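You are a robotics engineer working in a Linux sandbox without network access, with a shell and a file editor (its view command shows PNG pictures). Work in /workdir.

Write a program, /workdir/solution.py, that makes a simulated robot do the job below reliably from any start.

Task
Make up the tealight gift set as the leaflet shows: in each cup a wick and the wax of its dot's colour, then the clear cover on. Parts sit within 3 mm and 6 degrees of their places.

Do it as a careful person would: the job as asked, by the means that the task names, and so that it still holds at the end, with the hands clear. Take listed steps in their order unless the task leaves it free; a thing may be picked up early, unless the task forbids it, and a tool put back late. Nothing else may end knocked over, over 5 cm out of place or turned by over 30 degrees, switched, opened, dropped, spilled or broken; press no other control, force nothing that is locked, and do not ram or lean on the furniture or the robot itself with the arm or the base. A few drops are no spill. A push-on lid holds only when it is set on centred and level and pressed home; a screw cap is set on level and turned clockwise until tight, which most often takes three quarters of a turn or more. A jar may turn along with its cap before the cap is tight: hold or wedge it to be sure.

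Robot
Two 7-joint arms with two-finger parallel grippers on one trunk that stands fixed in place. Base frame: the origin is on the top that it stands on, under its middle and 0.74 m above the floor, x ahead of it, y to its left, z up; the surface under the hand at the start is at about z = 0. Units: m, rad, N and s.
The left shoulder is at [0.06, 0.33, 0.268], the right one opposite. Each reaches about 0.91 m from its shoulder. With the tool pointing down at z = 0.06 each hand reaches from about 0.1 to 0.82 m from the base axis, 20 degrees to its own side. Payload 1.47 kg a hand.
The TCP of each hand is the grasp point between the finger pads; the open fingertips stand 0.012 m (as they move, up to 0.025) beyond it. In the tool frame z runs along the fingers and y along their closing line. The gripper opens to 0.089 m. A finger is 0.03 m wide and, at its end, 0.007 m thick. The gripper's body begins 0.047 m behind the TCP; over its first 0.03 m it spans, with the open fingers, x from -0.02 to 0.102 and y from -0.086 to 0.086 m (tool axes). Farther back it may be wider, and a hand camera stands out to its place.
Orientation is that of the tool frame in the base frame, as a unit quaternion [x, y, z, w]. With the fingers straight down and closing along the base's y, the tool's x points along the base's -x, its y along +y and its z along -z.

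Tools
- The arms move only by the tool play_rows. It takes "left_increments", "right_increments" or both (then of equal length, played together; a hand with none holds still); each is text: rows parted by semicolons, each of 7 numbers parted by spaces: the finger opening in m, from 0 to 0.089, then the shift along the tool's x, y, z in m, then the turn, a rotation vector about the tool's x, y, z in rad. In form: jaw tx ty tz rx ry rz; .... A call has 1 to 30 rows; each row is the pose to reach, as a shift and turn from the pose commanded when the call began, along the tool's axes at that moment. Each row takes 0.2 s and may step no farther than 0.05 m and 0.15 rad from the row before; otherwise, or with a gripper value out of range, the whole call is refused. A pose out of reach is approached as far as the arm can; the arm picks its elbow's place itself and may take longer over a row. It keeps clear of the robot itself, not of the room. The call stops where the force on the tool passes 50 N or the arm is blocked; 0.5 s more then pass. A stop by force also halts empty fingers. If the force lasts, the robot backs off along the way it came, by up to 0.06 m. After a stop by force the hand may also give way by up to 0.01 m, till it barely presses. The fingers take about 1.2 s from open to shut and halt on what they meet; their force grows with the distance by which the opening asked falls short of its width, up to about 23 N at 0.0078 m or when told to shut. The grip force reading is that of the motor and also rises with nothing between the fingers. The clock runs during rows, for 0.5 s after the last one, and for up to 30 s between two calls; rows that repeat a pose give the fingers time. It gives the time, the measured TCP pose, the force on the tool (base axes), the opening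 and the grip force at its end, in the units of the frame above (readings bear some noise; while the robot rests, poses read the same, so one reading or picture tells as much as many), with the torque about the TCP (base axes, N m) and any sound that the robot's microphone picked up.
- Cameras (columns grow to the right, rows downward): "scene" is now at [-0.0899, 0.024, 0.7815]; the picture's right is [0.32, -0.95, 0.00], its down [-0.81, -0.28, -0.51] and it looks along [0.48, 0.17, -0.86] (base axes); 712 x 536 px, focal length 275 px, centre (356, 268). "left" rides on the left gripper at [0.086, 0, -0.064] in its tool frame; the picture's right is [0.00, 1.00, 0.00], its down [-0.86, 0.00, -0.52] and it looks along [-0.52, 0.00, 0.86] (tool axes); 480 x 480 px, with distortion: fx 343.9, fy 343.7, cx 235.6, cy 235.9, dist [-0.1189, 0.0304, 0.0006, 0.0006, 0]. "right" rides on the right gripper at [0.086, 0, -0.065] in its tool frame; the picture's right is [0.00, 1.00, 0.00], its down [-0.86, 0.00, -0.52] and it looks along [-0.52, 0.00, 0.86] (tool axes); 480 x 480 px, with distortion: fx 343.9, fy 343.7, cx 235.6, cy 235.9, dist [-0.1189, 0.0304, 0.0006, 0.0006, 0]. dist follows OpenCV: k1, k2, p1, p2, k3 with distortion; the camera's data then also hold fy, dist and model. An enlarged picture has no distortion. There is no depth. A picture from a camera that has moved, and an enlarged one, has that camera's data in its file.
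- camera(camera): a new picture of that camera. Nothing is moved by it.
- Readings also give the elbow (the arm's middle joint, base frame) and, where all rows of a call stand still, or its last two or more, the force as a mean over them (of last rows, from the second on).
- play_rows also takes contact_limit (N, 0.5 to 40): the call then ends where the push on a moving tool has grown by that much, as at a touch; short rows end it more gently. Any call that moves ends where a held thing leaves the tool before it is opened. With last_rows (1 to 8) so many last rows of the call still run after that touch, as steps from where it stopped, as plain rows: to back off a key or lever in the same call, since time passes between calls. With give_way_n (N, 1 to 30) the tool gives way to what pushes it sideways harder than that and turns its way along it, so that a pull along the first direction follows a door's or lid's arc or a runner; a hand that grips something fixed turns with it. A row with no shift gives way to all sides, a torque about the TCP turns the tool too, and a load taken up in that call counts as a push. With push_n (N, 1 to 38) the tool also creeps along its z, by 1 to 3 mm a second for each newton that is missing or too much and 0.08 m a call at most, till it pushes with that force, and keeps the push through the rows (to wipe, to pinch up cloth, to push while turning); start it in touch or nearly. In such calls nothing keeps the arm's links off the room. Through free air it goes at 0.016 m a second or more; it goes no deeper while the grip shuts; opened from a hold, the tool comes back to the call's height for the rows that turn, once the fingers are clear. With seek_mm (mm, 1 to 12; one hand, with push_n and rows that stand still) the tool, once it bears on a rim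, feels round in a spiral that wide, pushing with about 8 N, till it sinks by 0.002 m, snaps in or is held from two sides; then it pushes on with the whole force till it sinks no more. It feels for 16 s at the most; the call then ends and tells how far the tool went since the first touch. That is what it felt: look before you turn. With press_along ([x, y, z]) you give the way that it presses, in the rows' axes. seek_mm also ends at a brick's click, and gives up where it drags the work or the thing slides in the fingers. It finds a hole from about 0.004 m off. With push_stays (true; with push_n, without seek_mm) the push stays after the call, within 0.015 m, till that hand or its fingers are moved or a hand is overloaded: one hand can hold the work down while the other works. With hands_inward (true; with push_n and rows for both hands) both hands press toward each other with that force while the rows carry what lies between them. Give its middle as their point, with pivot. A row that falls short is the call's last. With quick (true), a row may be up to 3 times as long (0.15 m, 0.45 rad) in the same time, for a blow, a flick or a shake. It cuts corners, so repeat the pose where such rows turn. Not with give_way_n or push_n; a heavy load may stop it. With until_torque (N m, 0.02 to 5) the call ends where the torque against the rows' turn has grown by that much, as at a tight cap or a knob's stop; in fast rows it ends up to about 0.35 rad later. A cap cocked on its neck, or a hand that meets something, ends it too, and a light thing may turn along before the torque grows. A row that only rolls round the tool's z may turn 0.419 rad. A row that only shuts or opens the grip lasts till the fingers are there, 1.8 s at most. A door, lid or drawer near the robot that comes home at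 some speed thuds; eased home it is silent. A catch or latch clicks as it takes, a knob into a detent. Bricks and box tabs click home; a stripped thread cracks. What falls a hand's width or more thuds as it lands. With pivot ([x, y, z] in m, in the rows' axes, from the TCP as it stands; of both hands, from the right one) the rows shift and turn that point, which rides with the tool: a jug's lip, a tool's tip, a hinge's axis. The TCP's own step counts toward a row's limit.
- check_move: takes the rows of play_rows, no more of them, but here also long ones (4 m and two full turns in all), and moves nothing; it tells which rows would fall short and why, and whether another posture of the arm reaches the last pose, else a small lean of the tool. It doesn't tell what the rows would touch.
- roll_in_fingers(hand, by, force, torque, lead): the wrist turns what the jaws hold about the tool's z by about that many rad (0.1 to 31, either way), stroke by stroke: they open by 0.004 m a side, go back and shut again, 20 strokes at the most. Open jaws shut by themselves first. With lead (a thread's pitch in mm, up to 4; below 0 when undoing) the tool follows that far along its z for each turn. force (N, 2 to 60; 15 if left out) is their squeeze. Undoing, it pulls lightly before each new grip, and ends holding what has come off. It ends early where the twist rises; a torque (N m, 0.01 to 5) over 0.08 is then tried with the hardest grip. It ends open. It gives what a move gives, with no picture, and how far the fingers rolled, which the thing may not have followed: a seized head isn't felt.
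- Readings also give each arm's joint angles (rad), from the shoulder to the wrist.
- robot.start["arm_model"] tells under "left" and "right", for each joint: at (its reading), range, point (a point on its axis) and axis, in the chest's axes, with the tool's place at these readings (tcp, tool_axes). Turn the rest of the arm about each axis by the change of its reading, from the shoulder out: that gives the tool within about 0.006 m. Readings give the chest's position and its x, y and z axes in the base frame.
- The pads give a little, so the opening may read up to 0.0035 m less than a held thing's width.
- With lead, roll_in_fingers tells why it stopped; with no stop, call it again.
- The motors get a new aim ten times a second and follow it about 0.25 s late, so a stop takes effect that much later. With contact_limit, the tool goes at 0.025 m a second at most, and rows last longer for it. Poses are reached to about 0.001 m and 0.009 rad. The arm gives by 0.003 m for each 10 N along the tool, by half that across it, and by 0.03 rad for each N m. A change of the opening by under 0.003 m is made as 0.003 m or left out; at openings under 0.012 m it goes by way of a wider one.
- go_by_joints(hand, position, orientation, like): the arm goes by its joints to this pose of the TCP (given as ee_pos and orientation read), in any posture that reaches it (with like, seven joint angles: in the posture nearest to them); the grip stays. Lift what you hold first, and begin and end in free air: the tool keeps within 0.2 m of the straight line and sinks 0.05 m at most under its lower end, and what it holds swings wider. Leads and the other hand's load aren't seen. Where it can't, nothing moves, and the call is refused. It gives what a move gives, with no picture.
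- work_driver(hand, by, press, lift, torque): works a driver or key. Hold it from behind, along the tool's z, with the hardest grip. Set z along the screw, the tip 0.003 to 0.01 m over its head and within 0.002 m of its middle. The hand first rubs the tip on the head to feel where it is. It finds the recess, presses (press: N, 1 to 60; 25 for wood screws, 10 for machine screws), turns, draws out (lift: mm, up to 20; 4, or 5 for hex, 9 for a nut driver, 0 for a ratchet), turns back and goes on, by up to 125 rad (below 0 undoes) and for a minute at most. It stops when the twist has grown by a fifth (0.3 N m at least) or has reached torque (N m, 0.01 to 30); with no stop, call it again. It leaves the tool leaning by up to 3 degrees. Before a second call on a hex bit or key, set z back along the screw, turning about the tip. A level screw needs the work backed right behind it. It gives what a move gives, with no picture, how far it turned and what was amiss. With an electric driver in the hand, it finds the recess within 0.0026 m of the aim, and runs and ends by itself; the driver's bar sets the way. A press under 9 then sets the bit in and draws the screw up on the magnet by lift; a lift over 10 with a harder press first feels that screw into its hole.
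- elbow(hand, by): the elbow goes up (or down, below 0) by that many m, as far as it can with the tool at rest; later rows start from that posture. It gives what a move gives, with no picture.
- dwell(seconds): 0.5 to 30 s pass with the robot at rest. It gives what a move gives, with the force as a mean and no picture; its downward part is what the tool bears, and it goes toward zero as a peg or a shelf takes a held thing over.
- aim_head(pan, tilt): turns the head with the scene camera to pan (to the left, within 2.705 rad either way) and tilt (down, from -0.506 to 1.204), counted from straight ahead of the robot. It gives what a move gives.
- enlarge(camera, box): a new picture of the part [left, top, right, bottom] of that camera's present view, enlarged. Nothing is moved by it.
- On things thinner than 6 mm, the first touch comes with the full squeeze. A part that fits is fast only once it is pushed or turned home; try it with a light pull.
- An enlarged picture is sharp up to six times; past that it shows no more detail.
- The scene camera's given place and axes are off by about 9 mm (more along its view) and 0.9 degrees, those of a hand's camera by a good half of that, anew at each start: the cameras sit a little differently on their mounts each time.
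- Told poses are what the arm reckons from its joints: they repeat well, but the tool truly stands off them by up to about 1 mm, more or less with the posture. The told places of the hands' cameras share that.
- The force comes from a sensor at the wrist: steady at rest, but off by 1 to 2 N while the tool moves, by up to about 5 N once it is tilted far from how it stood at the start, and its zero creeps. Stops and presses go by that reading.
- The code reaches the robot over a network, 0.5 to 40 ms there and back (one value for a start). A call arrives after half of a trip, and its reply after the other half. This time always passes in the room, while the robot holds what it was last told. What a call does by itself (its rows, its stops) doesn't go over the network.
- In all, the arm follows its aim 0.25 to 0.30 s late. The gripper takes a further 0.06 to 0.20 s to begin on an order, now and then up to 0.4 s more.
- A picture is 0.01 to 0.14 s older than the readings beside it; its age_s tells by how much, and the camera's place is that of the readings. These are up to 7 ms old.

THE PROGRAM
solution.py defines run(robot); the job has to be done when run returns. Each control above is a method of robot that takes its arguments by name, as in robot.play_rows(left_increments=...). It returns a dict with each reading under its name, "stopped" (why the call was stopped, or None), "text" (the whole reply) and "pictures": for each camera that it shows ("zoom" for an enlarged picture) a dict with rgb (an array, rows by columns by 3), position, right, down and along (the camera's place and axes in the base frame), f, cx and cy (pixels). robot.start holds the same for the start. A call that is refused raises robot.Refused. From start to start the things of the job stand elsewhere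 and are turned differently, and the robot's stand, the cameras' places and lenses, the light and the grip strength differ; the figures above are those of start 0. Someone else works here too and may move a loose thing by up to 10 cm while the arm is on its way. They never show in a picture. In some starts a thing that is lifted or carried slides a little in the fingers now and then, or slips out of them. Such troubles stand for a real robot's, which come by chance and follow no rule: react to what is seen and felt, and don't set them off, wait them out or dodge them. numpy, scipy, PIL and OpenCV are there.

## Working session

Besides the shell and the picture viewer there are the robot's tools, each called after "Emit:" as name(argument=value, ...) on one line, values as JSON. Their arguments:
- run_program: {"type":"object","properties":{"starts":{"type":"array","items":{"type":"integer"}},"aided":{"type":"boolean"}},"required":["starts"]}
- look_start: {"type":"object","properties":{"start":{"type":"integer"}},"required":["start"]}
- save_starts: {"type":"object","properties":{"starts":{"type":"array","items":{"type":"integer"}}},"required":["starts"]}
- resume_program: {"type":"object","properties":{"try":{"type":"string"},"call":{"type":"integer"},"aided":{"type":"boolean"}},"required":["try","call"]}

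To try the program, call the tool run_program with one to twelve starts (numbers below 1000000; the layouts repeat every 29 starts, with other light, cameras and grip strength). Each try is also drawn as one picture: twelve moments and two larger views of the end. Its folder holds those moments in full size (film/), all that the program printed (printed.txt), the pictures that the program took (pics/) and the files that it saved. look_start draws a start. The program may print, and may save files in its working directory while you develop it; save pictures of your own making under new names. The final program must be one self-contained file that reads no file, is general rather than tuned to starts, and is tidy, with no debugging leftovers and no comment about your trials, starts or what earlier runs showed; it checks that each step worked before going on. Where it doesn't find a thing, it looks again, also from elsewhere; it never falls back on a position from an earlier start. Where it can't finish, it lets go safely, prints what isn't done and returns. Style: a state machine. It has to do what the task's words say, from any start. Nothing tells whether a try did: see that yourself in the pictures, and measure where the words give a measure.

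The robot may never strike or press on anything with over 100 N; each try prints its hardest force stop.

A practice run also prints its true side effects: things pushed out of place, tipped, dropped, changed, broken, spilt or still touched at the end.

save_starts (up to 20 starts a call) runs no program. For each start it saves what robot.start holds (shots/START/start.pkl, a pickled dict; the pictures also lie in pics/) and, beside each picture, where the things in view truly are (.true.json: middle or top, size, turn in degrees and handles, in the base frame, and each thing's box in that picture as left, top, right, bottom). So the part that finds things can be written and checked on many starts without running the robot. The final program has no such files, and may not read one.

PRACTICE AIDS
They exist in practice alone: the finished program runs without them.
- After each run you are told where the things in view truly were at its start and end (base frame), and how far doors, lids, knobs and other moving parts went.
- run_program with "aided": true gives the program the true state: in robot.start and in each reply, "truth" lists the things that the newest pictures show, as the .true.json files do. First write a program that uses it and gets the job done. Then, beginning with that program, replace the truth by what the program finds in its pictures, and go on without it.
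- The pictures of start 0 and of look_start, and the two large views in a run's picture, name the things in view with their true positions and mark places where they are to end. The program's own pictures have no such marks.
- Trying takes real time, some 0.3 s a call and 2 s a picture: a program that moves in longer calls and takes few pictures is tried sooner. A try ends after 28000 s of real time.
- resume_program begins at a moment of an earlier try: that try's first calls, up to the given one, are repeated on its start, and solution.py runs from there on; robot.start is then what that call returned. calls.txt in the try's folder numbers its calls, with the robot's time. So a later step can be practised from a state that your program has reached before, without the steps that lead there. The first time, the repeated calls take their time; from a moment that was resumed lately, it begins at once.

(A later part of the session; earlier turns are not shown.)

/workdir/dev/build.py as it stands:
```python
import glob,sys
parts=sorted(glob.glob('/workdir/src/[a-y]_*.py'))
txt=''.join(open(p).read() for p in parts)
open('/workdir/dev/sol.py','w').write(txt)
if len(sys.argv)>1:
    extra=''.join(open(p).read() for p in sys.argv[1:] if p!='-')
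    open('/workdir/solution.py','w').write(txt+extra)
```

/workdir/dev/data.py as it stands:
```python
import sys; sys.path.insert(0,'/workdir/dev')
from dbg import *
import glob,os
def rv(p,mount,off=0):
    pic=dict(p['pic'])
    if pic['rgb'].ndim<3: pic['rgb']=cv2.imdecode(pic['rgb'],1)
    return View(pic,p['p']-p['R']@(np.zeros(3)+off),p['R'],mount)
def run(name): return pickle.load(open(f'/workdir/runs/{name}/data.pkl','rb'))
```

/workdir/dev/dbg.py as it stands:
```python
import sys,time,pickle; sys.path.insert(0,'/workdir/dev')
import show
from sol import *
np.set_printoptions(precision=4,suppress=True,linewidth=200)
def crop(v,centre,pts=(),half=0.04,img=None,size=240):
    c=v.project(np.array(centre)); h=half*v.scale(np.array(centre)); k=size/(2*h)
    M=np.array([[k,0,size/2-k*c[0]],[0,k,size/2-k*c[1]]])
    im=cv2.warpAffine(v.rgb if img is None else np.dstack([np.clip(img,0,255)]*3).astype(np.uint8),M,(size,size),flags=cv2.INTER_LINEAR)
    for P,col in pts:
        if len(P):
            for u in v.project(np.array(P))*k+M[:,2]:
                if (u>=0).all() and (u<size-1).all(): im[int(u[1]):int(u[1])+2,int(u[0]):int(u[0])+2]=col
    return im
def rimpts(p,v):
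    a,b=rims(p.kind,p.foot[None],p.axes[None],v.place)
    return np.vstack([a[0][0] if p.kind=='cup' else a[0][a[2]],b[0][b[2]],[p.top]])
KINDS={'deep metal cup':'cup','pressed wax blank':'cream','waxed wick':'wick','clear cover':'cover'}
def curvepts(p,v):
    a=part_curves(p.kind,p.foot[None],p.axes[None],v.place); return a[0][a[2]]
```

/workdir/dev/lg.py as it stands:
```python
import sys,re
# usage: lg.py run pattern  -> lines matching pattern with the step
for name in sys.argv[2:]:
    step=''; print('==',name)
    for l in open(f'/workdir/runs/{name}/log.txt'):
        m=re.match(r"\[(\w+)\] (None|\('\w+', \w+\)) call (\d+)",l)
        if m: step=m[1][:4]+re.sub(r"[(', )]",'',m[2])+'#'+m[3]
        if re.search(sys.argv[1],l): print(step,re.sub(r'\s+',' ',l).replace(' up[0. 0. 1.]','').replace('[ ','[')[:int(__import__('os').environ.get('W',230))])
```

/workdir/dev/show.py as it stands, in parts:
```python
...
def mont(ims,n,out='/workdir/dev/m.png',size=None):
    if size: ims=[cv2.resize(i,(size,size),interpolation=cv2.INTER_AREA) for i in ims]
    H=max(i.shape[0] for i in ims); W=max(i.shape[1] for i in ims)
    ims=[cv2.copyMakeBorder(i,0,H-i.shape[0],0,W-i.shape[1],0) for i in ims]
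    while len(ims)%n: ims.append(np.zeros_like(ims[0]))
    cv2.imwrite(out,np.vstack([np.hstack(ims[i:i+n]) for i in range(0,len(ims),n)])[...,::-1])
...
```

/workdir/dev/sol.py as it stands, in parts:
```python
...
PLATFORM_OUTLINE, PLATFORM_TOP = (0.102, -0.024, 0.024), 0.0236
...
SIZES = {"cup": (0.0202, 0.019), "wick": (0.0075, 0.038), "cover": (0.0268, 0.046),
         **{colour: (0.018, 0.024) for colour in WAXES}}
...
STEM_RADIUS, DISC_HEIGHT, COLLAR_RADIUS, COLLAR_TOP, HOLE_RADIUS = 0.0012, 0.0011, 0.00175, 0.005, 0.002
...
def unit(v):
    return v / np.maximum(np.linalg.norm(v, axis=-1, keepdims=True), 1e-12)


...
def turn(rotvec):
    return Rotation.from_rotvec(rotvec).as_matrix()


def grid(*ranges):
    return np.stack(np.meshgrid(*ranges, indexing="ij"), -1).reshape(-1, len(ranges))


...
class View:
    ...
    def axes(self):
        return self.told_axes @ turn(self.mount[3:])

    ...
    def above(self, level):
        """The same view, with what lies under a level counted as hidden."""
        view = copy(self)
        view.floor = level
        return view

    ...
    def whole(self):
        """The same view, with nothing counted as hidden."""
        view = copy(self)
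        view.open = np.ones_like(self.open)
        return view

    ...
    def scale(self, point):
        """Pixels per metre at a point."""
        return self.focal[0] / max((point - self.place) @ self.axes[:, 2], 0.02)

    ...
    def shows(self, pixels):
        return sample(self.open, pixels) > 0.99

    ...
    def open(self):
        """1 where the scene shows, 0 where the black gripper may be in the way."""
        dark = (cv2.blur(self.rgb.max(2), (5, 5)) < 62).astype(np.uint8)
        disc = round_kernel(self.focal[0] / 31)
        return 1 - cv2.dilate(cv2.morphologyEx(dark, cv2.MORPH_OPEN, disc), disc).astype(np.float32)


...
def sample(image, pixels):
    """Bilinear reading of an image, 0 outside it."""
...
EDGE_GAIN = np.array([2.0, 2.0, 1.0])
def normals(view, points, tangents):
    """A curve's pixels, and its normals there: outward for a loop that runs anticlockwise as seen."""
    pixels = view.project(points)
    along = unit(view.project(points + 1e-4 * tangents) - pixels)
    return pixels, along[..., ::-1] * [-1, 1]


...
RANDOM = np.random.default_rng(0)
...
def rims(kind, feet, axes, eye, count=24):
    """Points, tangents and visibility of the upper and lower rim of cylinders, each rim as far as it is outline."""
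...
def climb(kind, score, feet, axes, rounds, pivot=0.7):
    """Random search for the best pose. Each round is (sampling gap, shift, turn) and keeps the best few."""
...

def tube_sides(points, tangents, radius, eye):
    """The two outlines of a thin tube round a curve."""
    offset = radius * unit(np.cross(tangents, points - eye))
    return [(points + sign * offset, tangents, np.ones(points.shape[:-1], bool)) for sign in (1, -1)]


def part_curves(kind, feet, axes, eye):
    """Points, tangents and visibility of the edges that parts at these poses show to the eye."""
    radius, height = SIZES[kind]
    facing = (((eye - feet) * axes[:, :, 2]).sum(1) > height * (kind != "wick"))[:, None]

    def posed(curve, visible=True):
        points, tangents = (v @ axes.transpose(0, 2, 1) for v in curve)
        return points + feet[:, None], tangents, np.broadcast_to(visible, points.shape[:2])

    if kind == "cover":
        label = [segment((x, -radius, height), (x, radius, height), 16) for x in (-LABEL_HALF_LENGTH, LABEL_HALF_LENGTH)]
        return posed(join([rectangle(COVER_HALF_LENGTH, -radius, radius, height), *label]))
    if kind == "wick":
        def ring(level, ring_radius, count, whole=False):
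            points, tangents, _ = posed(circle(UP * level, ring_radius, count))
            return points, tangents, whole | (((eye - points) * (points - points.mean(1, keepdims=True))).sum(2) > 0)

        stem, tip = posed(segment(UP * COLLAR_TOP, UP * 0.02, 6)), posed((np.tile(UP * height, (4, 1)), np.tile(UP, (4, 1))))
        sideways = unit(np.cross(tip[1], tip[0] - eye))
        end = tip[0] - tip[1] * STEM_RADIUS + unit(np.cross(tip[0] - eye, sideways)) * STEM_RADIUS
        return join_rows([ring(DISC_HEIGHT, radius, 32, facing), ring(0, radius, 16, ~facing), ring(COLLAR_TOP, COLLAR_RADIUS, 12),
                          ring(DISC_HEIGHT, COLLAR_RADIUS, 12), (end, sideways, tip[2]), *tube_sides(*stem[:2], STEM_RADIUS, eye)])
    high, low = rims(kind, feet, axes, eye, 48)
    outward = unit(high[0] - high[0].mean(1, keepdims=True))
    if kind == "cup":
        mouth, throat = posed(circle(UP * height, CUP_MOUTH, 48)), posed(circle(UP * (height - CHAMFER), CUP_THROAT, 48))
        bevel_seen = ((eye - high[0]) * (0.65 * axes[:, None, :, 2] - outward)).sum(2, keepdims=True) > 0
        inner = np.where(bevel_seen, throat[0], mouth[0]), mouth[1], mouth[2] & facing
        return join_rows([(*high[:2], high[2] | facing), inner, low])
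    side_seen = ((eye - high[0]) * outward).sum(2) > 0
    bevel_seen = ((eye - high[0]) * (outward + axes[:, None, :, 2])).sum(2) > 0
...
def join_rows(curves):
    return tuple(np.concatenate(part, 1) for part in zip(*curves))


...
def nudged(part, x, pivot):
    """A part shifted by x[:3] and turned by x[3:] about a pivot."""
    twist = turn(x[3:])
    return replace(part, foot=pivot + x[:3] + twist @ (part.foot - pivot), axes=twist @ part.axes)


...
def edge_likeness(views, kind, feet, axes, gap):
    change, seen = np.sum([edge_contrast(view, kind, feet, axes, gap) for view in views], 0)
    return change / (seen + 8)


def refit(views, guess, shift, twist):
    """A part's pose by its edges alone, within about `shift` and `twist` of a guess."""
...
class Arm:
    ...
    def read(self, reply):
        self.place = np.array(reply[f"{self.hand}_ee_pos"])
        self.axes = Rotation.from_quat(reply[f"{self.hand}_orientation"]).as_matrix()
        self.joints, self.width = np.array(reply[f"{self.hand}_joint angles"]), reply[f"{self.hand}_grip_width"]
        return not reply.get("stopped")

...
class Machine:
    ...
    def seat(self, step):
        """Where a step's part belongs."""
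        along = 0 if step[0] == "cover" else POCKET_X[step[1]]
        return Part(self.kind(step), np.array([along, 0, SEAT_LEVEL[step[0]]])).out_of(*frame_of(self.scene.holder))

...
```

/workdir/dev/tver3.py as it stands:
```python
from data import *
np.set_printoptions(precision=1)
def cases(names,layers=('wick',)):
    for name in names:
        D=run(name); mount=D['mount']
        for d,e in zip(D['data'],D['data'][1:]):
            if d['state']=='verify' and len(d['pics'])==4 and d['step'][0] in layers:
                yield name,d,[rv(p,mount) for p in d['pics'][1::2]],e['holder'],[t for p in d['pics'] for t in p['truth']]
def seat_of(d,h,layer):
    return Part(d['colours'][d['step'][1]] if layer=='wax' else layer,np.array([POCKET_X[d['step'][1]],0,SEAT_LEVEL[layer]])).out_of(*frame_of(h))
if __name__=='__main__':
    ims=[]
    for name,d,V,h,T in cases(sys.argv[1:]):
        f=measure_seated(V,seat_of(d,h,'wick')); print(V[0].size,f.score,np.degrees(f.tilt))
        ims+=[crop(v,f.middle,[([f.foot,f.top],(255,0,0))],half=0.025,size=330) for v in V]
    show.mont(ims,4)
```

View /workdir/dev/m.png

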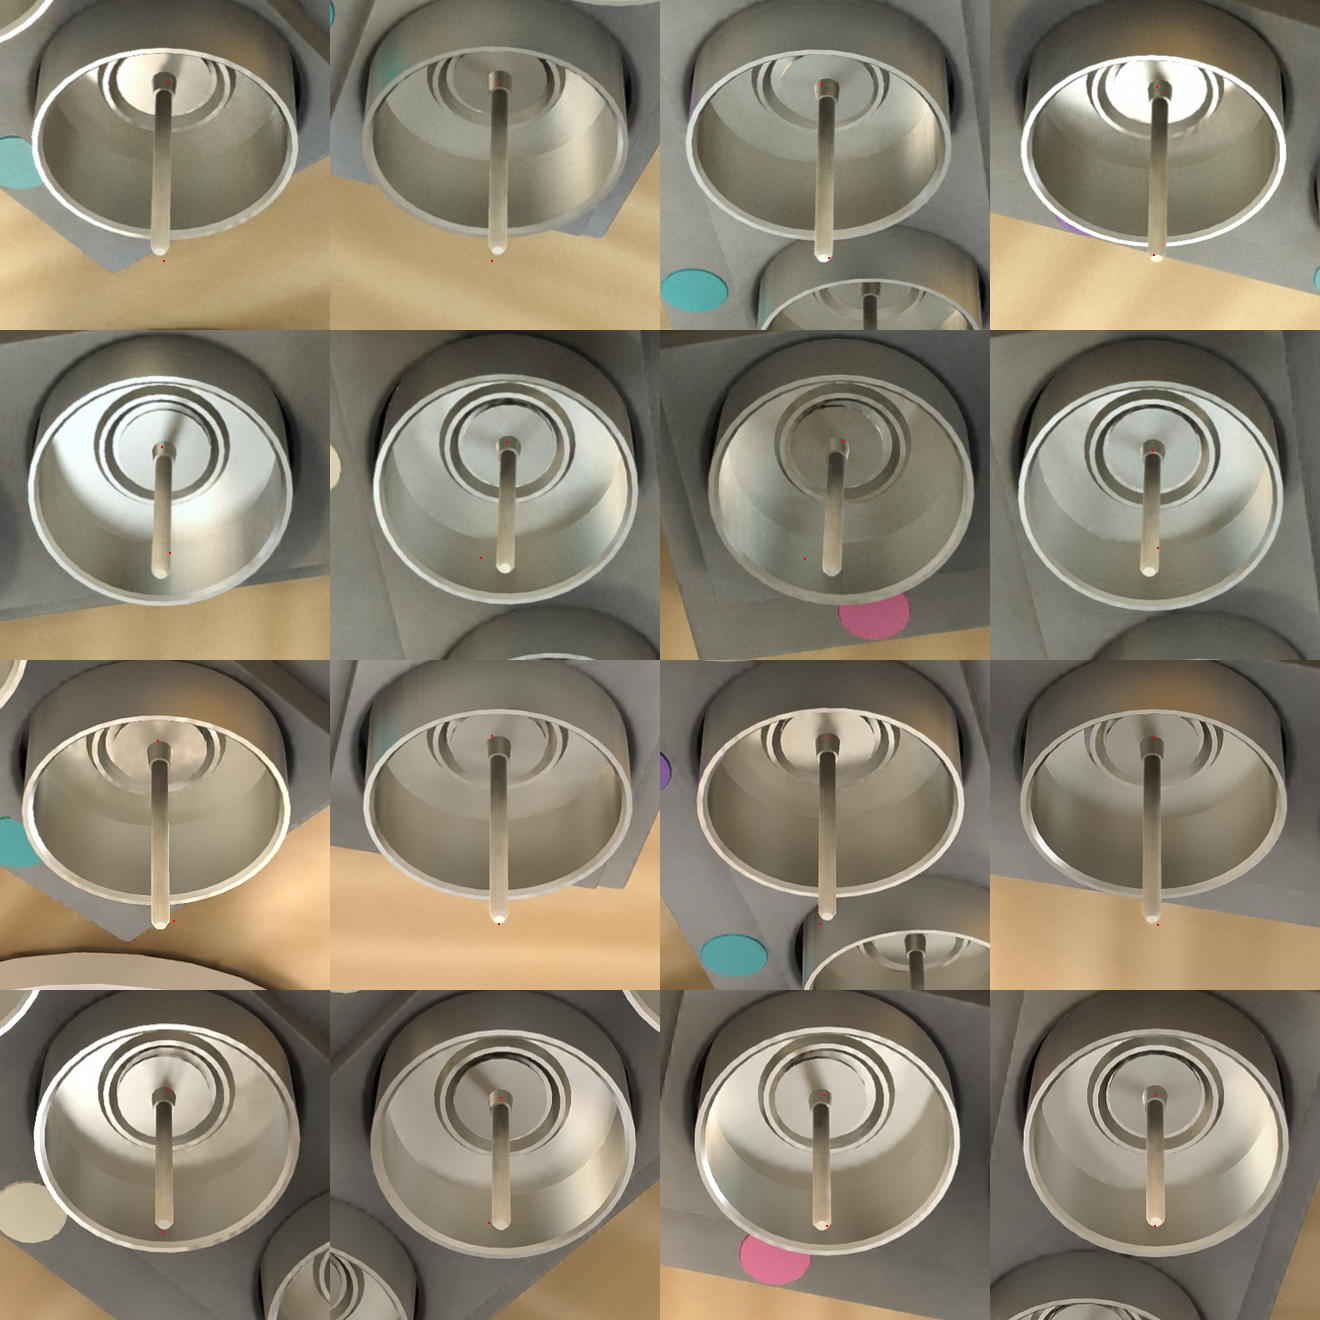

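```bash
cd /workdir/dev && cat theld.py | head -50; python3 - <<'E'
from data import *
for n in ['013_start116','013_start117','013_start126']:
    D=run(n); print(n,[(d['state'][:3],d['step'][0][:3] if d['step'] else None,len(d['pics'])) for d in D['data'] if d['state'] in('set_down','recover')])
E
python3 lg.py 'wick|SETBACK|set down|touched' 013_start117 | sed -n 1,70p
```

```text
from data import *
np.set_printoptions(precision=1)
C=pickle.load(open('dev/cal2.pkl','rb'))
NM={'cup':'deep metal cup','wick':'waxed wick','cover':'clear cover'}
def cases():
    for name in [n for n in C if '010' in n]:
        D=run(name); L=D['data']; mount=C[name][0]
        P=[(p,d['offset']) for d in L if d['state']!='calibrate' for p in d['pics'] if not p['box']]
        A=np.vstack([np.c_[p['R'],np.eye(3)] for p,o in P]); b=np.concatenate([np.array(p['pic']['position'])-(p['p']-p['R']@o) for p,o in P])
        dd=np.linalg.lstsq(A,b,rcond=None)[0][3:]
        if np.abs(D['mount']-mount)[:3].max()>0.004: continue
        for g,c in zip(L,L[1:]):
            if g['state']=='grasp' and c['state']=='carry' and len(c['pics'])>1:
                h=Part(*c['held']); p=c['pics'][1]; Rg=g['pics'][0]['R']; off=c['offset']
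                h.foot=h.foot+(off-dd@Rg)*[1,0,1]; tp=p['p']-p['R']@off
                w=h.out_of(tp,p['R']); T=[t for t in c['pics'][0]['truth'] if t['name']==NM.get(h.kind,'pressed wax blank')]
                if not T: continue
                t=min(T,key=lambda t:np.linalg.norm(w.middle-t['centre']))
                pic=dict(p['pic']); pic['rgb']=cv2.imdecode(pic['rgb'],1)
                yield name,View(pic,np.zeros(3),np.eye(3),mount).whole(),h,(t['centre']-tp)@p['R'],t['tilt'],p['R'],p['w']
if __name__=='__main__':
    ims=[]
    for name,v,h,true,tilt,R,w in cases():
        if len(sys.argv)>1 and ('wax' if h.kind in WAXES else h.kind) not in sys.argv[1:]: continue
        h0=h
        if os.environ.get('J'): h=nudged(h,RANDOM.normal(size=6)*[0.002,0,0.002,0,0.06 if h.kind!='cover' else 0.02,0],h.top-h.up*0.006)
        t=time.time(); f=fit_held(v,h)
        print(name,h.kind,'exp err',(h.middle-true)*1000,'fit err',(f.middle-true)*1000,'share',round(f.score,2),'dtilt',round(np.degrees(np.arccos(min(f.up@h0.up,1)))),'true',tilt,round(time.time()-t,1))
        ims.append(crop(v,h.top,[(curvepts(h,v)[::2],(255,0,0)),(curvepts(f,v)[::2],(0,255,0))],0.032,size=380))
    show.mont(ims[:16],4)
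013_start116 [('rec', 'cup', 0), ('rec', 'wic', 0)]
013_start117 [('set', 'wic', 0), ('set', 'wic', 0), ('set', 'wic', 0), ('rec', 'wic', 0), ('rec', 'wic', 0), ('rec', 'wic', 0)]
013_start126 [('set', 'wic', 0)]
== 013_start117
seekNone#56 [seek_wicks] None call 56 clock 89 real 148 cpu 36 
seekNone#56  close look <wick [429.5 439.1 28. ] t0 s0.70 err[-0.5 0.1 0. ] t0> [<wick [429.7 439.8 28. ] t0 s0.83 err[-0.3 0.8 0. ] t0>, <wick [429.7 440.1 28. ] t0 s0.83 err[-0.3 1.1 0. ] t0>, <wick [429.6 439.9 28. ] t0 s0.83 err[-0.4 0.9 
seekNone#56  close look <wick [183. 734.9 14.7] up[0.02 -1. -0.09] t95 s0.59> [<wick [185.8 735.7 5.5] up[-0.97 -0.06 -0.23] t103 s0.19>, <wick [218.9 640.6 16.6] up[0.84 -0.02 0.54] t57 s0.28>, <wick [215.9 672.1 20.7] up[0.82 0. 0.57] t56 s
seekNone#56  close look <wick [251.1 475.8 20.1] up[0. 0.53 0.85] t32 s0.58 err[0.1 -2.2 1.1] t39> [<wick [250.8 477. 19.9] up[-0.04 0.57 0.82] t35 s0.77 err[-0.2 -1. 0.9] t39>, <wick [251. 477. 19.9] up[-0.04 0.57 0.82] t35 s0.77 err[-0. -1.
seekNone#56  loose 13 missing [] ['<purple [299.1 -56.9 18.5] up[0. 0.43 0.9 ] t25 s1.00 err[0.1 0.1 -0.5] t28>', '<cream [315.4 -207.5 23.1] up[0.12 0.01 0.99] t7 s1.01 err[-0.6 0.5 2.1] t0>', '<wick [466.3 295.1 5.3] up[0.99 -0.03 -0.11] t9
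locawick0#238 [locate] ('wick', 0) call 238 clock 418 real 621 cpu 73 
locawick0#238  located <wick [429.7 439.9 28. ] t0 s0.82 err[-0.3 0.9 0. ] t0> <wick [429.8 439.2 28. ] t0 s0.79 err[-0.2 0.2 0. ] t0> 
graswick0#247 [grasp] ('wick', 0) call 247 clock 435 real 645 cpu 75 
graswick0#247  pick [0.4319 0.4378 0.059 ] [-0.1057 0.1057 -0.9888] 0.034 <wick [1.6 0. 31.1] up[-0.15 0. -0.99] t171 s0.82> 
carrwick0#258 [carry] ('wick', 0) call 258 clock 458 real 682 cpu 84 
carrwick0#258  held <wick [1.3 0. 31.6] up[-0.15 -0. -0.99] t171 s0.82> <wick [1.1 0. 31.3] up[-0.15 0. -0.99] t172 s0.97> world <wick [172.6 134.9 100.1] t0 s0.82 err[0.6 -0.1 0.1] t0><wick [172.5 135. 100.4] up[-0. 0. 1.] t0 s0.97 err[0.5 0. 
insewick0#262 [insert] ('wick', 0) call 262 clock 464 real 693 cpu 84 
veriwick0#269 [verify] ('wick', 0) call 269 clock 474 real 709 cpu 84 
veriwick0#269  verify 0.797 <wick [172.3 131.5 37.8] up[-0.02 -0.11 0.99] t7 s0.54 err[-0.7 -2.5 -0.2] t0> [-0.6491 -4.6757 -0.2197] 
locawick1#279 [locate] ('wick', 1) call 279 clock 484 real 726 cpu 85 
locawick1#279  located <wick [250.9 477.5 19.7] up[-0.03 0.59 0.81] t36 s0.77 err[-0.1 -0.5 0.7] t39> <wick [250.8 478. 19.6] up[-0.02 0.61 0.79] t38 s0.85 err[-0.2 -0. 0.6] t39> 
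graswick1#289 [grasp] ('wick', 1) call 289 clock 506 real 756 cpu 87 
graswick1#289  pick [0.2513 0.4674 0.0441] [-0.0052 0.1154 -0.9933] 1.162 <wick [-7.2 0. 25.3] up[-0.68 -0. -0.73] t137 s0.77> 
carrwick1#302 [carry] ('wick', 1) call 302 clock 540 real 828 cpu 97 
set_wick1#302 [set_down] ('wick', 1) call 302 clock 540 real 828 cpu 97 
set_wick1#302  set down [0.353 0.3529 0.045 ] [-0.4953 -0.286 -0.8203] 0.448 <wick [335. 342.5 28.9] up[-0.12 -0.07 0.99] t8 s0.77> 
set_wick1#302  touched [0.0004 -0.0002 0. ] 
locawick1#309 [locate] ('wick', 1) call 309 clock 554 real 851 cpu 97 
locawick1#309  located <wick [337.6 343.4 28. ] t0 s0.89 err[-0.4 0.4 0. ] t0> <wick [337.4 343.2 28. ] t0 s0.85 err[-0.6 0.2 0. ] t0> 
graswick1#319 [grasp] ('wick', 1) call 319 clock 566 real 869 cpu 99 
graswick1#319  pick [0.3376 0.3434 0.0592] [0. 0. -1.] 0.021 <wick [0. 0. 31.2] up[0. 0. -1.] t180 s0.89> 
carrwick1#330 [carry] ('wick', 1) call 330 clock 590 real 911 cpu 108 
carrwick1#330  held <wick [0.2 0. 31.6] up[-0. -0. -1.] t180 s0.89> <wick [0.2 0.1 31.4] up[-0. 0. -1.] t180 s0.91> world <wick [224.2 128.3 99.2] up[-0. 0. 1.] t0 s0.89 err[0.2 0.3 0.2] t0><wick [224.1 128.2 99.4] up[-0. -0. 1.] t0 s0.91 err[0
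insewick1#334 [insert] ('wick', 1) call 334 clock 595 real 923 cpu 109 
veriwick1#341 [verify] ('wick', 1) call 341 clock 606 real 941 cpu 109 
veriwick1#341  verify 0.702 <wick [225.8 128.1 37.2] up[0.11 -0.05 0.99] t7 s0.54 err[1.8 0.1 -0.8] t0> [4.4506 -2.1575 -0.357 ] 
locawick2#351 [locate] ('wick', 2) call 351 clock 616 real 957 cpu 110 
locawick2#351  located <wick [293.3 472.2 15.9] up[-0.04 0.87 0.5 ] t60 s0.81 err[-0.7 -3.8 -1.1] t51> <wick [293.2 475.6 17.1] up[-0.03 0.81 0.58] t55 s0.87 err[-0.8 -0.4 0.1] t51> 
graswick2#359 [grasp] ('wick', 2) call 359 clock 626 real 974 cpu 112 
graswick2#359  pick [0.2936 0.4669 0.0396] [-0.0073 0.1478 -0.989 ] 0.880 <wick [-1.7 -0. 24.2] up[-0.93 -0. -0.36] t111 s0.81> 
carrwick2#370 [carry] ('wick', 2) call 370 clock 650 real 1022 cpu 120 
set_wick2#370 [set_down] ('wick', 2) call 370 clock 650 real 1022 cpu 120 
set_wick2#370  set down [0.3325 0.3072 0.0448] [0. 0.7064 -0.7078] 1.173 <wick [332.5 325. 29.4] up[0. 0.41 0.91] t24 s0.81> 
set_wick2#370  touched [0.0001 -0.0002 -0.0039] 
locawick2#376 [locate] ('wick', 2) call 376 clock 660 real 1037 cpu 120 
locawick2#376  located <wick [332.8 321.3 28. ] t0 s0.79 err[-0.2 0.3 0. ] t0> <wick [332. 321.1 28. ] t0 s0.79 err[-1. 0.1 0. ] t0> 
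graswick2#386 [grasp] ('wick', 2) call 386 clock 673 real 1056 cpu 122 
graswick2#386  pick [0.3328 0.3213 0.0592] [0. 0. -1.] 0.022 <wick [0. 0. 31.2] up[0. 0. -1.] t180 s0.79> 
carrwick2#397 [carry] ('wick', 2) call 397 clock 695 real 1091 cpu 131 
carrwick2#397  held <wick [-0.9 0. 30.9] up[-0. -0. -1.] t180 s0.79> <wick [-3.4 0.2 33.1] up[-0.03 0. -1. ] t178 s0.97> world <wick [274.1 123.7 97.8] up[0.01 0. 1. ] t0 s0.79 err[-0.9 -0.3 -0.2] t0><wick [274.6 126.2 95.6] up[0.01 0.03 1. ] t
insewick2#401 [insert] ('wick', 2) call 401 clock 701 real 1103 cpu 132 
veriwick2#408 [verify] ('wick', 2) call 408 clock 711 real 1118 cpu 132 
veriwick2#408  verify 0.710 <wick [271.8 121.1 38.1] up[-0.06 -0.15 0.99] t9 s0.55 err[-1.2 -0.9 0.1] t0> [-3.2635 -5.8926 -0.3426] 
locawick3#418 [locate] ('wick', 3) call 418 clock 722 real 1133 cpu 133 
locawick3#418  located <wick [466.7 295.2 5.7] up[0.99 -0.05 -0.09] t95 s0.85 err[-0.3 0.2 1.7] t99> <wick [466.7 295.3 4.9] up[0.99 -0.02 -0.13] t98 s0.84 err[-0.3 0.3 0.9] t99> 
graswick3#428 [grasp] ('wick', 3) call 428 clock 739 real 1156 cpu 135 
graswick3#428  pick [0.4668 0.2952 0.0282] [0.1376 -0.0064 -0.9905] 0.731 <wick [3.2 0. 22.3] up[-0.97 0. 0.23] t77 s0.85> 
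carrwick3#442 [carry] ('wick', 3) call 442 clock 779 real 1211 cpu 143 
set_wick3#442 [set_down] ('wick', 3) call 442 clock 779 real 1211 cpu 143 
set_wick3#442  set down [0.3383 0.38 0.0353] [-0.0678 0. -0.9977] 3.649 <wick [340. 380. 13.4] up[-0.99 0. -0.16] t99 s0.85> 
set_wick3#442  touched [0.0003 0.0007 0.0023] 
locawick3#450 [locate] ('wick', 3) call 450 clock 799 real 1243 cpu 143 
locawick3#450  located <wick [340.3 380.8 15.5] up[-1. -0.03 -0.05] t93 s0.88 err[-0.7 0.8 2.5] t99> <wick [340.1 380.6 13.7] up[-0.99 -0.01 -0.15] t98 s0.91 err[-0.9 0.6 0.7] t99> 
graswick3#460 [grasp] ('wick', 3) call 460 clock 809 real 1260 cpu 145 
graswick3#460  pick [0.3354 0.3806 0.0376] [0.269 0.007 -0.9631] 1.103 <wick [1.3 -0. 22.6] up[0.98 -0. -0.22] t103 s0.88> 
graswick3#460  !! SETBACK the fingers missed the part w 0.0 
recowick3#470 [recover] ('wick', 3) call 470 clock 842 real 1309 cpu 156 
survwick3#474 [survey] ('wick', 3) call 474 clock 846 real 1314 cpu 156 
takewick3#508 [take_stock] ('wick', 3) call 508 clock 894 real 1374 cpu 158 
seekwick3#508 [seek_wicks] ('wick', 3) call 508 clock 894 real 1399 cpu 180 
seekwick3#508  loose 6 missing [] ['<pink [261.7 -175. 22.8] up[-0.08 0.07 0.99] t6 s0.96 err[0.7 0. 1.8] t0>', '<purple [299.6 -57.1 18.9] up[-0.01 0.46 0.89] t27 s0.99 err[0.6 -0.1 -0.1] t28>', '<wick [341.8 380. 13.7] up[-0.99 -0.09 -0.15] t
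locawick3#508 [locate] ('wick', 3) call 508 clock 894 real 1409 cpu 190 
locawick3#508  located <wick [342.4 380. 14.7] up[-0.99 -0.08 -0.1 ] t95 s0.84 err[0.4 -0. 1.7] t99> <wick [340.6 379.6 13.9] up[-0.99 -0.09 -0.13] t98 s0.90 err[-1.4 -0.4 0.9] t99> 
graswick3#516 [grasp] ('wick', 3) call 516 clock 935 real 1446 cpu 191 
```

```bash
cd /workdir/dev && cat > tver4.py <<'E'
from tver3 import *
import sol
def stem_curves(feet,axes,eye):
    up=axes[:,None,:,2]
    levels=np.linspace(0.002,0.0365,14)
    pts=feet[:,None]+levels[:,None]*up
    rad=np.where(levels<COLLAR_TOP,COLLAR_RADIUS,STEM_RADIUS)[:,None]
    tip=feet[:,None]+up*(SIZES['wick'][1]-STEM_RADIUS)
    side=unit(np.cross(up,tip-eye)); on=unit(np.cross(tip-eye,side))
    a=np.linspace(-1,1,5)[:,None]
    cap=(tip+STEM_RADIUS*(np.cos(a)*on+np.sin(a)*side), np.cos(a)*side-np.sin(a)*on, np.ones((len(feet),5),bool))
    return join_rows([cap,*tube_sides(pts,np.broadcast_to(up,pts.shape),rad,eye)])
def contrast(view,feet,axes,gap,soft=0.15):
    points,tangents,visible=stem_curves(feet,axes,view.place)
    pixels,across=normals(view,points,tangents); across*=gap*view.scale(feet[0])
    seen=view.shows(pixels)
    ch=np.linalg.norm((sample(view.tones,pixels+across)-sample(view.tones,pixels-across))*EDGE_GAIN,axis=2)
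    return (np.tanh(ch/soft)*seen).sum(1),seen.sum(1)
def fit(views,seat):
    def score(feet,axes,gap):
        c,s=np.sum([contrast(v,feet,axes,gap/2) for v in views],0)
        return c/(s+4)-np.abs(feet-seat.foot)@[10,10,30]
    m=grid(*[np.arange(-2,3)*0.001]*2,[0],*[np.arange(-8,9)*0.025]*2,[0])
    rounds=[(0.0012,0.0006,0.02),(0.0008,0.0004,0.01),(0.0005,0.0002,0.006)]
    return climb('wick',score,seat.foot+m[:,:3],turn(m[:,3:]),rounds,0.5)
ims=[]
N=['013_start116','013_start117','013_start126']
for layer in ('wick','cup'):
  for name,d,V,h,T in cases(N,(layer,)):
    s=seat_of(d,h,'wick'); t=time.time(); f=fit([v.whole() for v in V],s)
    x=min([t for t in T if t['name']=='waxed wick'] or [dict(centre=np.zeros(3),tilt=0)],key=lambda t:np.linalg.norm(f.middle-t['centre']))
    print(layer,name,round(f.score,2),'tilt',round(np.degrees(f.tilt),1),'top',(f.top-s.top)*1000,'err',(f.middle-x['centre'])*1000 if layer=='wick' else '',round(time.time()-t,1))
    if layer=='wick': ims+=[crop(v,f.middle,[(stem_curves(f.foot[None],f.axes[None],v.place)[0][0],(255,0,0))],half=0.022,size=220) for v in V]
show.mont(ims,6)
E
python3 tver4.py
```

```text
wick 013_start116 0.78 tilt 0.8 top [ 0.7  0.1 -0. ] err [-1.4  0.1 -0.6] 0.8
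wick 013_start116 0.81 tilt 0.5 top [-0.6 -0.8  0.1] err [ 0.2 -0.1 -0. ] 0.5
wick 013_start116 0.85 tilt 0.8 top [ 0.4 -0.6  0.1] err [-0.1  0.   0.1] 0.8
wick 013_start116 0.81 tilt 0.5 top [ 0.3 -0.7  0.1] err [ 0.1  0.1 -0.2] 1.0
wick 013_start117 0.8 tilt 0.6 top [ 0.6 -0.6 -0. ] err [ 0.  -0.8 -0.1] 0.6
wick 013_start117 0.78 tilt 0.7 top [ 0.6 -1.  -0.1] err [ 0.2  0.1 -0.7] 0.6
wick 013_start117 0.74 tilt 0.3 top [-0.9 -1.6 -0.1] err [0.  0.6 0.1] 0.5
wick 013_start126 0.8 tilt 1.0 top [-1.2 -1.   0.2] err [-0.5 -0.6  0.3] 0.4
wick 013_start126 0.82 tilt 0.2 top [0.  0.2 0.2] err [-0.  -0.5  0.1] 0.4
wick 013_start126 0.84 tilt 0.2 top [ 0.3 -0.1  0.1] err [-0.1 -0.5  0.5] 0.4
wick 013_start126 0.85 tilt 0.7 top [ 0.3 -0.1  0.1] err [-0.7 -0.4 -0. ] 0.4
cup 013_start116 0.26 tilt 11.0 top [ 2.9  6.9 -0.7] err  0.5
cup 013_start116 0.27 tilt 10.4 top [ 5.7 -3.  -0.5] err  0.5
cup 013_start116 0.27 tilt 7.2 top [-1.4  5.5 -0.4] err  0.5
cup 013_start116 0.3 tilt 11.7 top [ 3.5  5.5 -0.9] err  0.6
cup 013_start117 0.26 tilt 6.5 top [-4.5  0.3 -0.3] err  0.5
cup 013_start117 0.25 tilt 8.2 top [-4.1  4.3 -0.4] err  0.5
cup 013_start117 0.26 tilt 8.2 top [-3.7  3.9 -0.4] err  0.5
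cup 013_start117 0.25 tilt 4.7 top [ 2.4 -2.  -0.1] err  0.5
cup 013_start126 0.24 tilt 15.1 top [ 6.7  7.7 -1.4] err  0.5
cup 013_start126 0.23 tilt 17.0 top [-7.4  9.9 -1.7] err  0.5
cup 013_start126 0.2 tilt 10.8 top [-6.5  3.6 -0.7] err  0.5
cup 013_start126 0.21 tilt 15.8 top [ 7.9 -6.3 -1.5] err  0.7
```

View /workdir/dev/m.png

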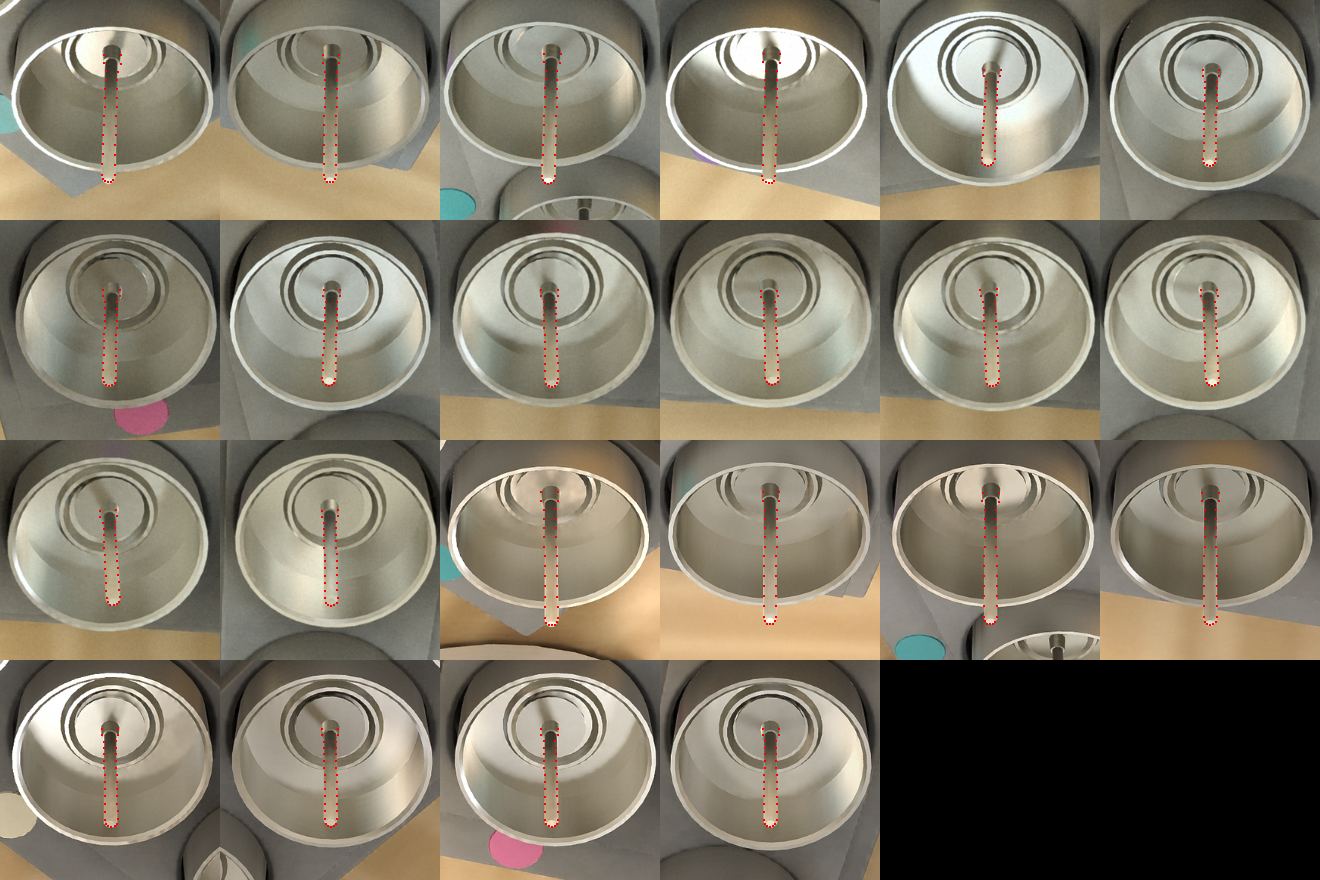

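```bash
cd /workdir && cp -r src dev/src_bak4 && python3 - <<'E'
import re
p='src/e_edges.py'; s=open(p).read()
old=s[s.index('def tube_sides'):s.index('def part_curves')]
new='''def stem_outline(feet, up, eye):
    """Points, tangents and visibility of the outlines of wicks' stems: the rounded tip and the two sides."""
    tip = feet + up * (SIZES["wick"][1] - STEM_RADIUS)
    side = unit(np.cross(up, tip - eye))
    onward = unit(np.cross(tip - eye, side))
    angle, level = np.linspace(-1, 1, 5)[:, None, None], np.linspace(COLLAR_TOP + 0.001, 0.036, 12)[:, None, None]
    points = np.vstack([tip + STEM_RADIUS * (np.cos(angle) * onward + np.sin(angle) * side),
                        feet + level * up + STEM_RADIUS * side, feet + level * up - STEM_RADIUS * side])
    tangents = np.vstack([np.cos(angle) * side - np.sin(angle) * onward, np.tile(up, (2 * len(level), 1, 1))])
    return points.swapaxes(0, 1), tangents.swapaxes(0, 1), np.ones((len(feet), len(points)), bool)


'''
s=s.replace(old,new)
old=s[s.index('        stem, tip = posed('):s.index('    high, low = rims(kind, feet, axes, eye, 48)')]
new='''        return join_rows([ring(DISC_HEIGHT, radius, 32, facing), ring(0, radius, 16, ~facing), ring(COLLAR_TOP, COLLAR_RADIUS, 12),
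                          ring(DISC_HEIGHT, COLLAR_RADIUS, 12), stem_outline(feet, axes[:, :, 2], eye)])
'''
s=s.replace(old,new)
open(p,'w').write(s)
E
cd dev; cp sol.py sol_old.py; python3 build.py; cat > tver5.py <<'E'
from tver3 import *
N=['013_start116','013_start117','013_start126']
for layer in ('wick','cup'):
  for name,d,V,h,T in cases(N,(layer,)):
    s=seat_of(d,h,'wick'); t=time.time(); V=[v.above(PLATFORM_TOP) for v in V]
    s2=nudged(s,RANDOM.normal(size=6)*[0.001,0.001,0,0.04,0.04,0],s.foot)
    f=refit(V,s2,0.002,0.08)
    x=min([t for t in T if t['name']=='waxed wick'] or [dict(centre=np.zeros(3),tilt=0)],key=lambda t:np.linalg.norm(f.middle-t['centre']))
    print(layer,name,round(f.score,2),edge_likeness(V,'wick',f.foot[None],f.axes[None],0.0003)[0].round(2),'tilt',round(np.degrees(f.tilt),1),'top',(f.top-s.top)*1000,'err',(f.middle-x['centre'])*1000 if layer=='wick' else '',round(time.time()-t,1))
E
python3 tver5.py; cd ..; python3 dev/theld.py wick | cut -c1-120
```

```text
wick 013_start116 1.0 0.69 tilt 0.3 top [0.7 0.1 0.3] err [-1.2  0.1 -0.3] 0.7
wick 013_start116 0.97 0.7 tilt 0.6 top [-0.4 -1.   0.5] err [0.2 0.  0.4] 0.7
wick 013_start116 0.94 0.77 tilt 0.4 top [ 0.4 -0.5  0.5] err [-0.3 -0.1  0.6] 0.7
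wick 013_start116 0.9 0.7 tilt 0.4 top [ 0.5 -0.8  0.6] err [0.  0.1 0.4] 0.6
wick 013_start117 0.94 0.69 tilt 0.5 top [ 0.8 -0.7  0.2] err [ 0.2 -0.7  0.2] 0.7
wick 013_start117 0.99 0.69 tilt 0.5 top [ 0.8 -1.2  0.5] err [ 0.1  0.2 -0.1] 0.7
wick 013_start117 0.94 0.62 tilt 0.4 top [-1.1 -1.7  0.3] err [-0.1  0.5  0.5] 0.7
wick 013_start126 0.89 0.66 tilt 0.3 top [-1.  -1.1  0.7] err [-0.6 -0.5  0.8] 0.7
wick 013_start126 0.91 0.7 tilt 0.5 top [ 0.2 -0.   0.6] err [ 0.  -0.6  0.5] 0.5
wick 013_start126 0.6 0.47 tilt 5.2 top [-1.2  2.7  0.8] err [-0.8  0.7  1.4] 0.7
wick 013_start126 0.99 0.73 tilt 0.6 top [ 0.6 -0.4  0.7] err [-0.7 -0.4  0.6] 0.7
cup 013_start116 0.55 0.26 tilt 5.9 top [ 2.6 -4.2  4.7] err  0.7
cup 013_start116 0.65 0.22 tilt 6.3 top [-2.4 -1.2  3. ] err  0.7
cup 013_start116 0.67 0.25 tilt 3.9 top [-2.   5.   0.2] err  0.6
cup 013_start116 0.56 0.29 tilt 5.6 top [-0.6  0.8  4. ] err  0.5
cup 013_start117 0.59 0.28 tilt 12.7 top [-2.6 -2.2  1.6] err  0.5
cup 013_start117 0.41 0.17 tilt 8.9 top [-2.1  2.5  2.2] err  0.7
cup 013_start117 0.47 0.25 tilt 3.0 top [ 1.8 -2.   5. ] err  0.7
cup 013_start117 0.55 0.24 tilt 2.6 top [1.5 1.9 3.4] err  0.7
cup 013_start126 0.1 0.13 tilt 2.0 top [-0.3  1.2  0.4] err  0.7
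cup 013_start126 0.29 0.22 tilt 1.1 top [ 0.5 -4.6  3.5] err  0.5
cup 013_start126 0.26 0.17 tilt 3.5 top [-1.2  3.6 -1.9] err  0.6
cup 013_start126 0.31 0.28 tilt 4.2 top [1.3 0.3 3.8] err  0.8
010_start21 wick exp err [0.3 0.1 0.3] fit err [-0.8 -0.   0.8] share 0.83 dtilt 1 true 1 0.7
010_start21 wick exp err [0.  0.5 0.9] fit err [-0.   0.5 -0.1] share 0.86 dtilt 1 true 0 0.6
010_start21 wick exp err [ 0.4 -0.   0.6] fit err [ 0.4 -0.1 -0.9] share 0.77 dtilt 1 true 0 0.5
010_start21 wick exp err [-0.  -0.1 -0.1] fit err [-0.9 -0.3  0. ] share 0.79 dtilt 0 true 0 0.5
010_start22 wick exp err [-1.  -0.4  0.5] fit err [-1.1 -0.3  0.7] share 0.82 dtilt 1 true 0 0.4
010_start22 wick exp err [-0.7 -0.4  0.1] fit err [-0.3 -0.3 -0. ] share 0.81 dtilt 0 true 0 0.5
010_start22 wick exp err [-0.6 -0.3  0.8] fit err [-0.6 -0.1  0.5] share 0.88 dtilt 1 true 0 0.4
010_start22 wick exp err [-0.2 -0.3  0.6] fit err [-0.3 -0.1  0.4] share 0.83 dtilt 1 true 0 0.5
010_start24 wick exp err [-0.1  0.4  0.4] fit err [ 0.   0.3 -0.2] share 0.84 dtilt 1 true 0 0.6
010_start24 wick exp err [-0.8  0.4  0.3] fit err [-0.1  0.3  0.1] share 0.75 dtilt 0 true 0 0.6
010_start24 wick exp err [-0.4  0.2  0.7] fit err [0.1 0.  0.3] share 0.82 dtilt 2 true 0 0.5
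```

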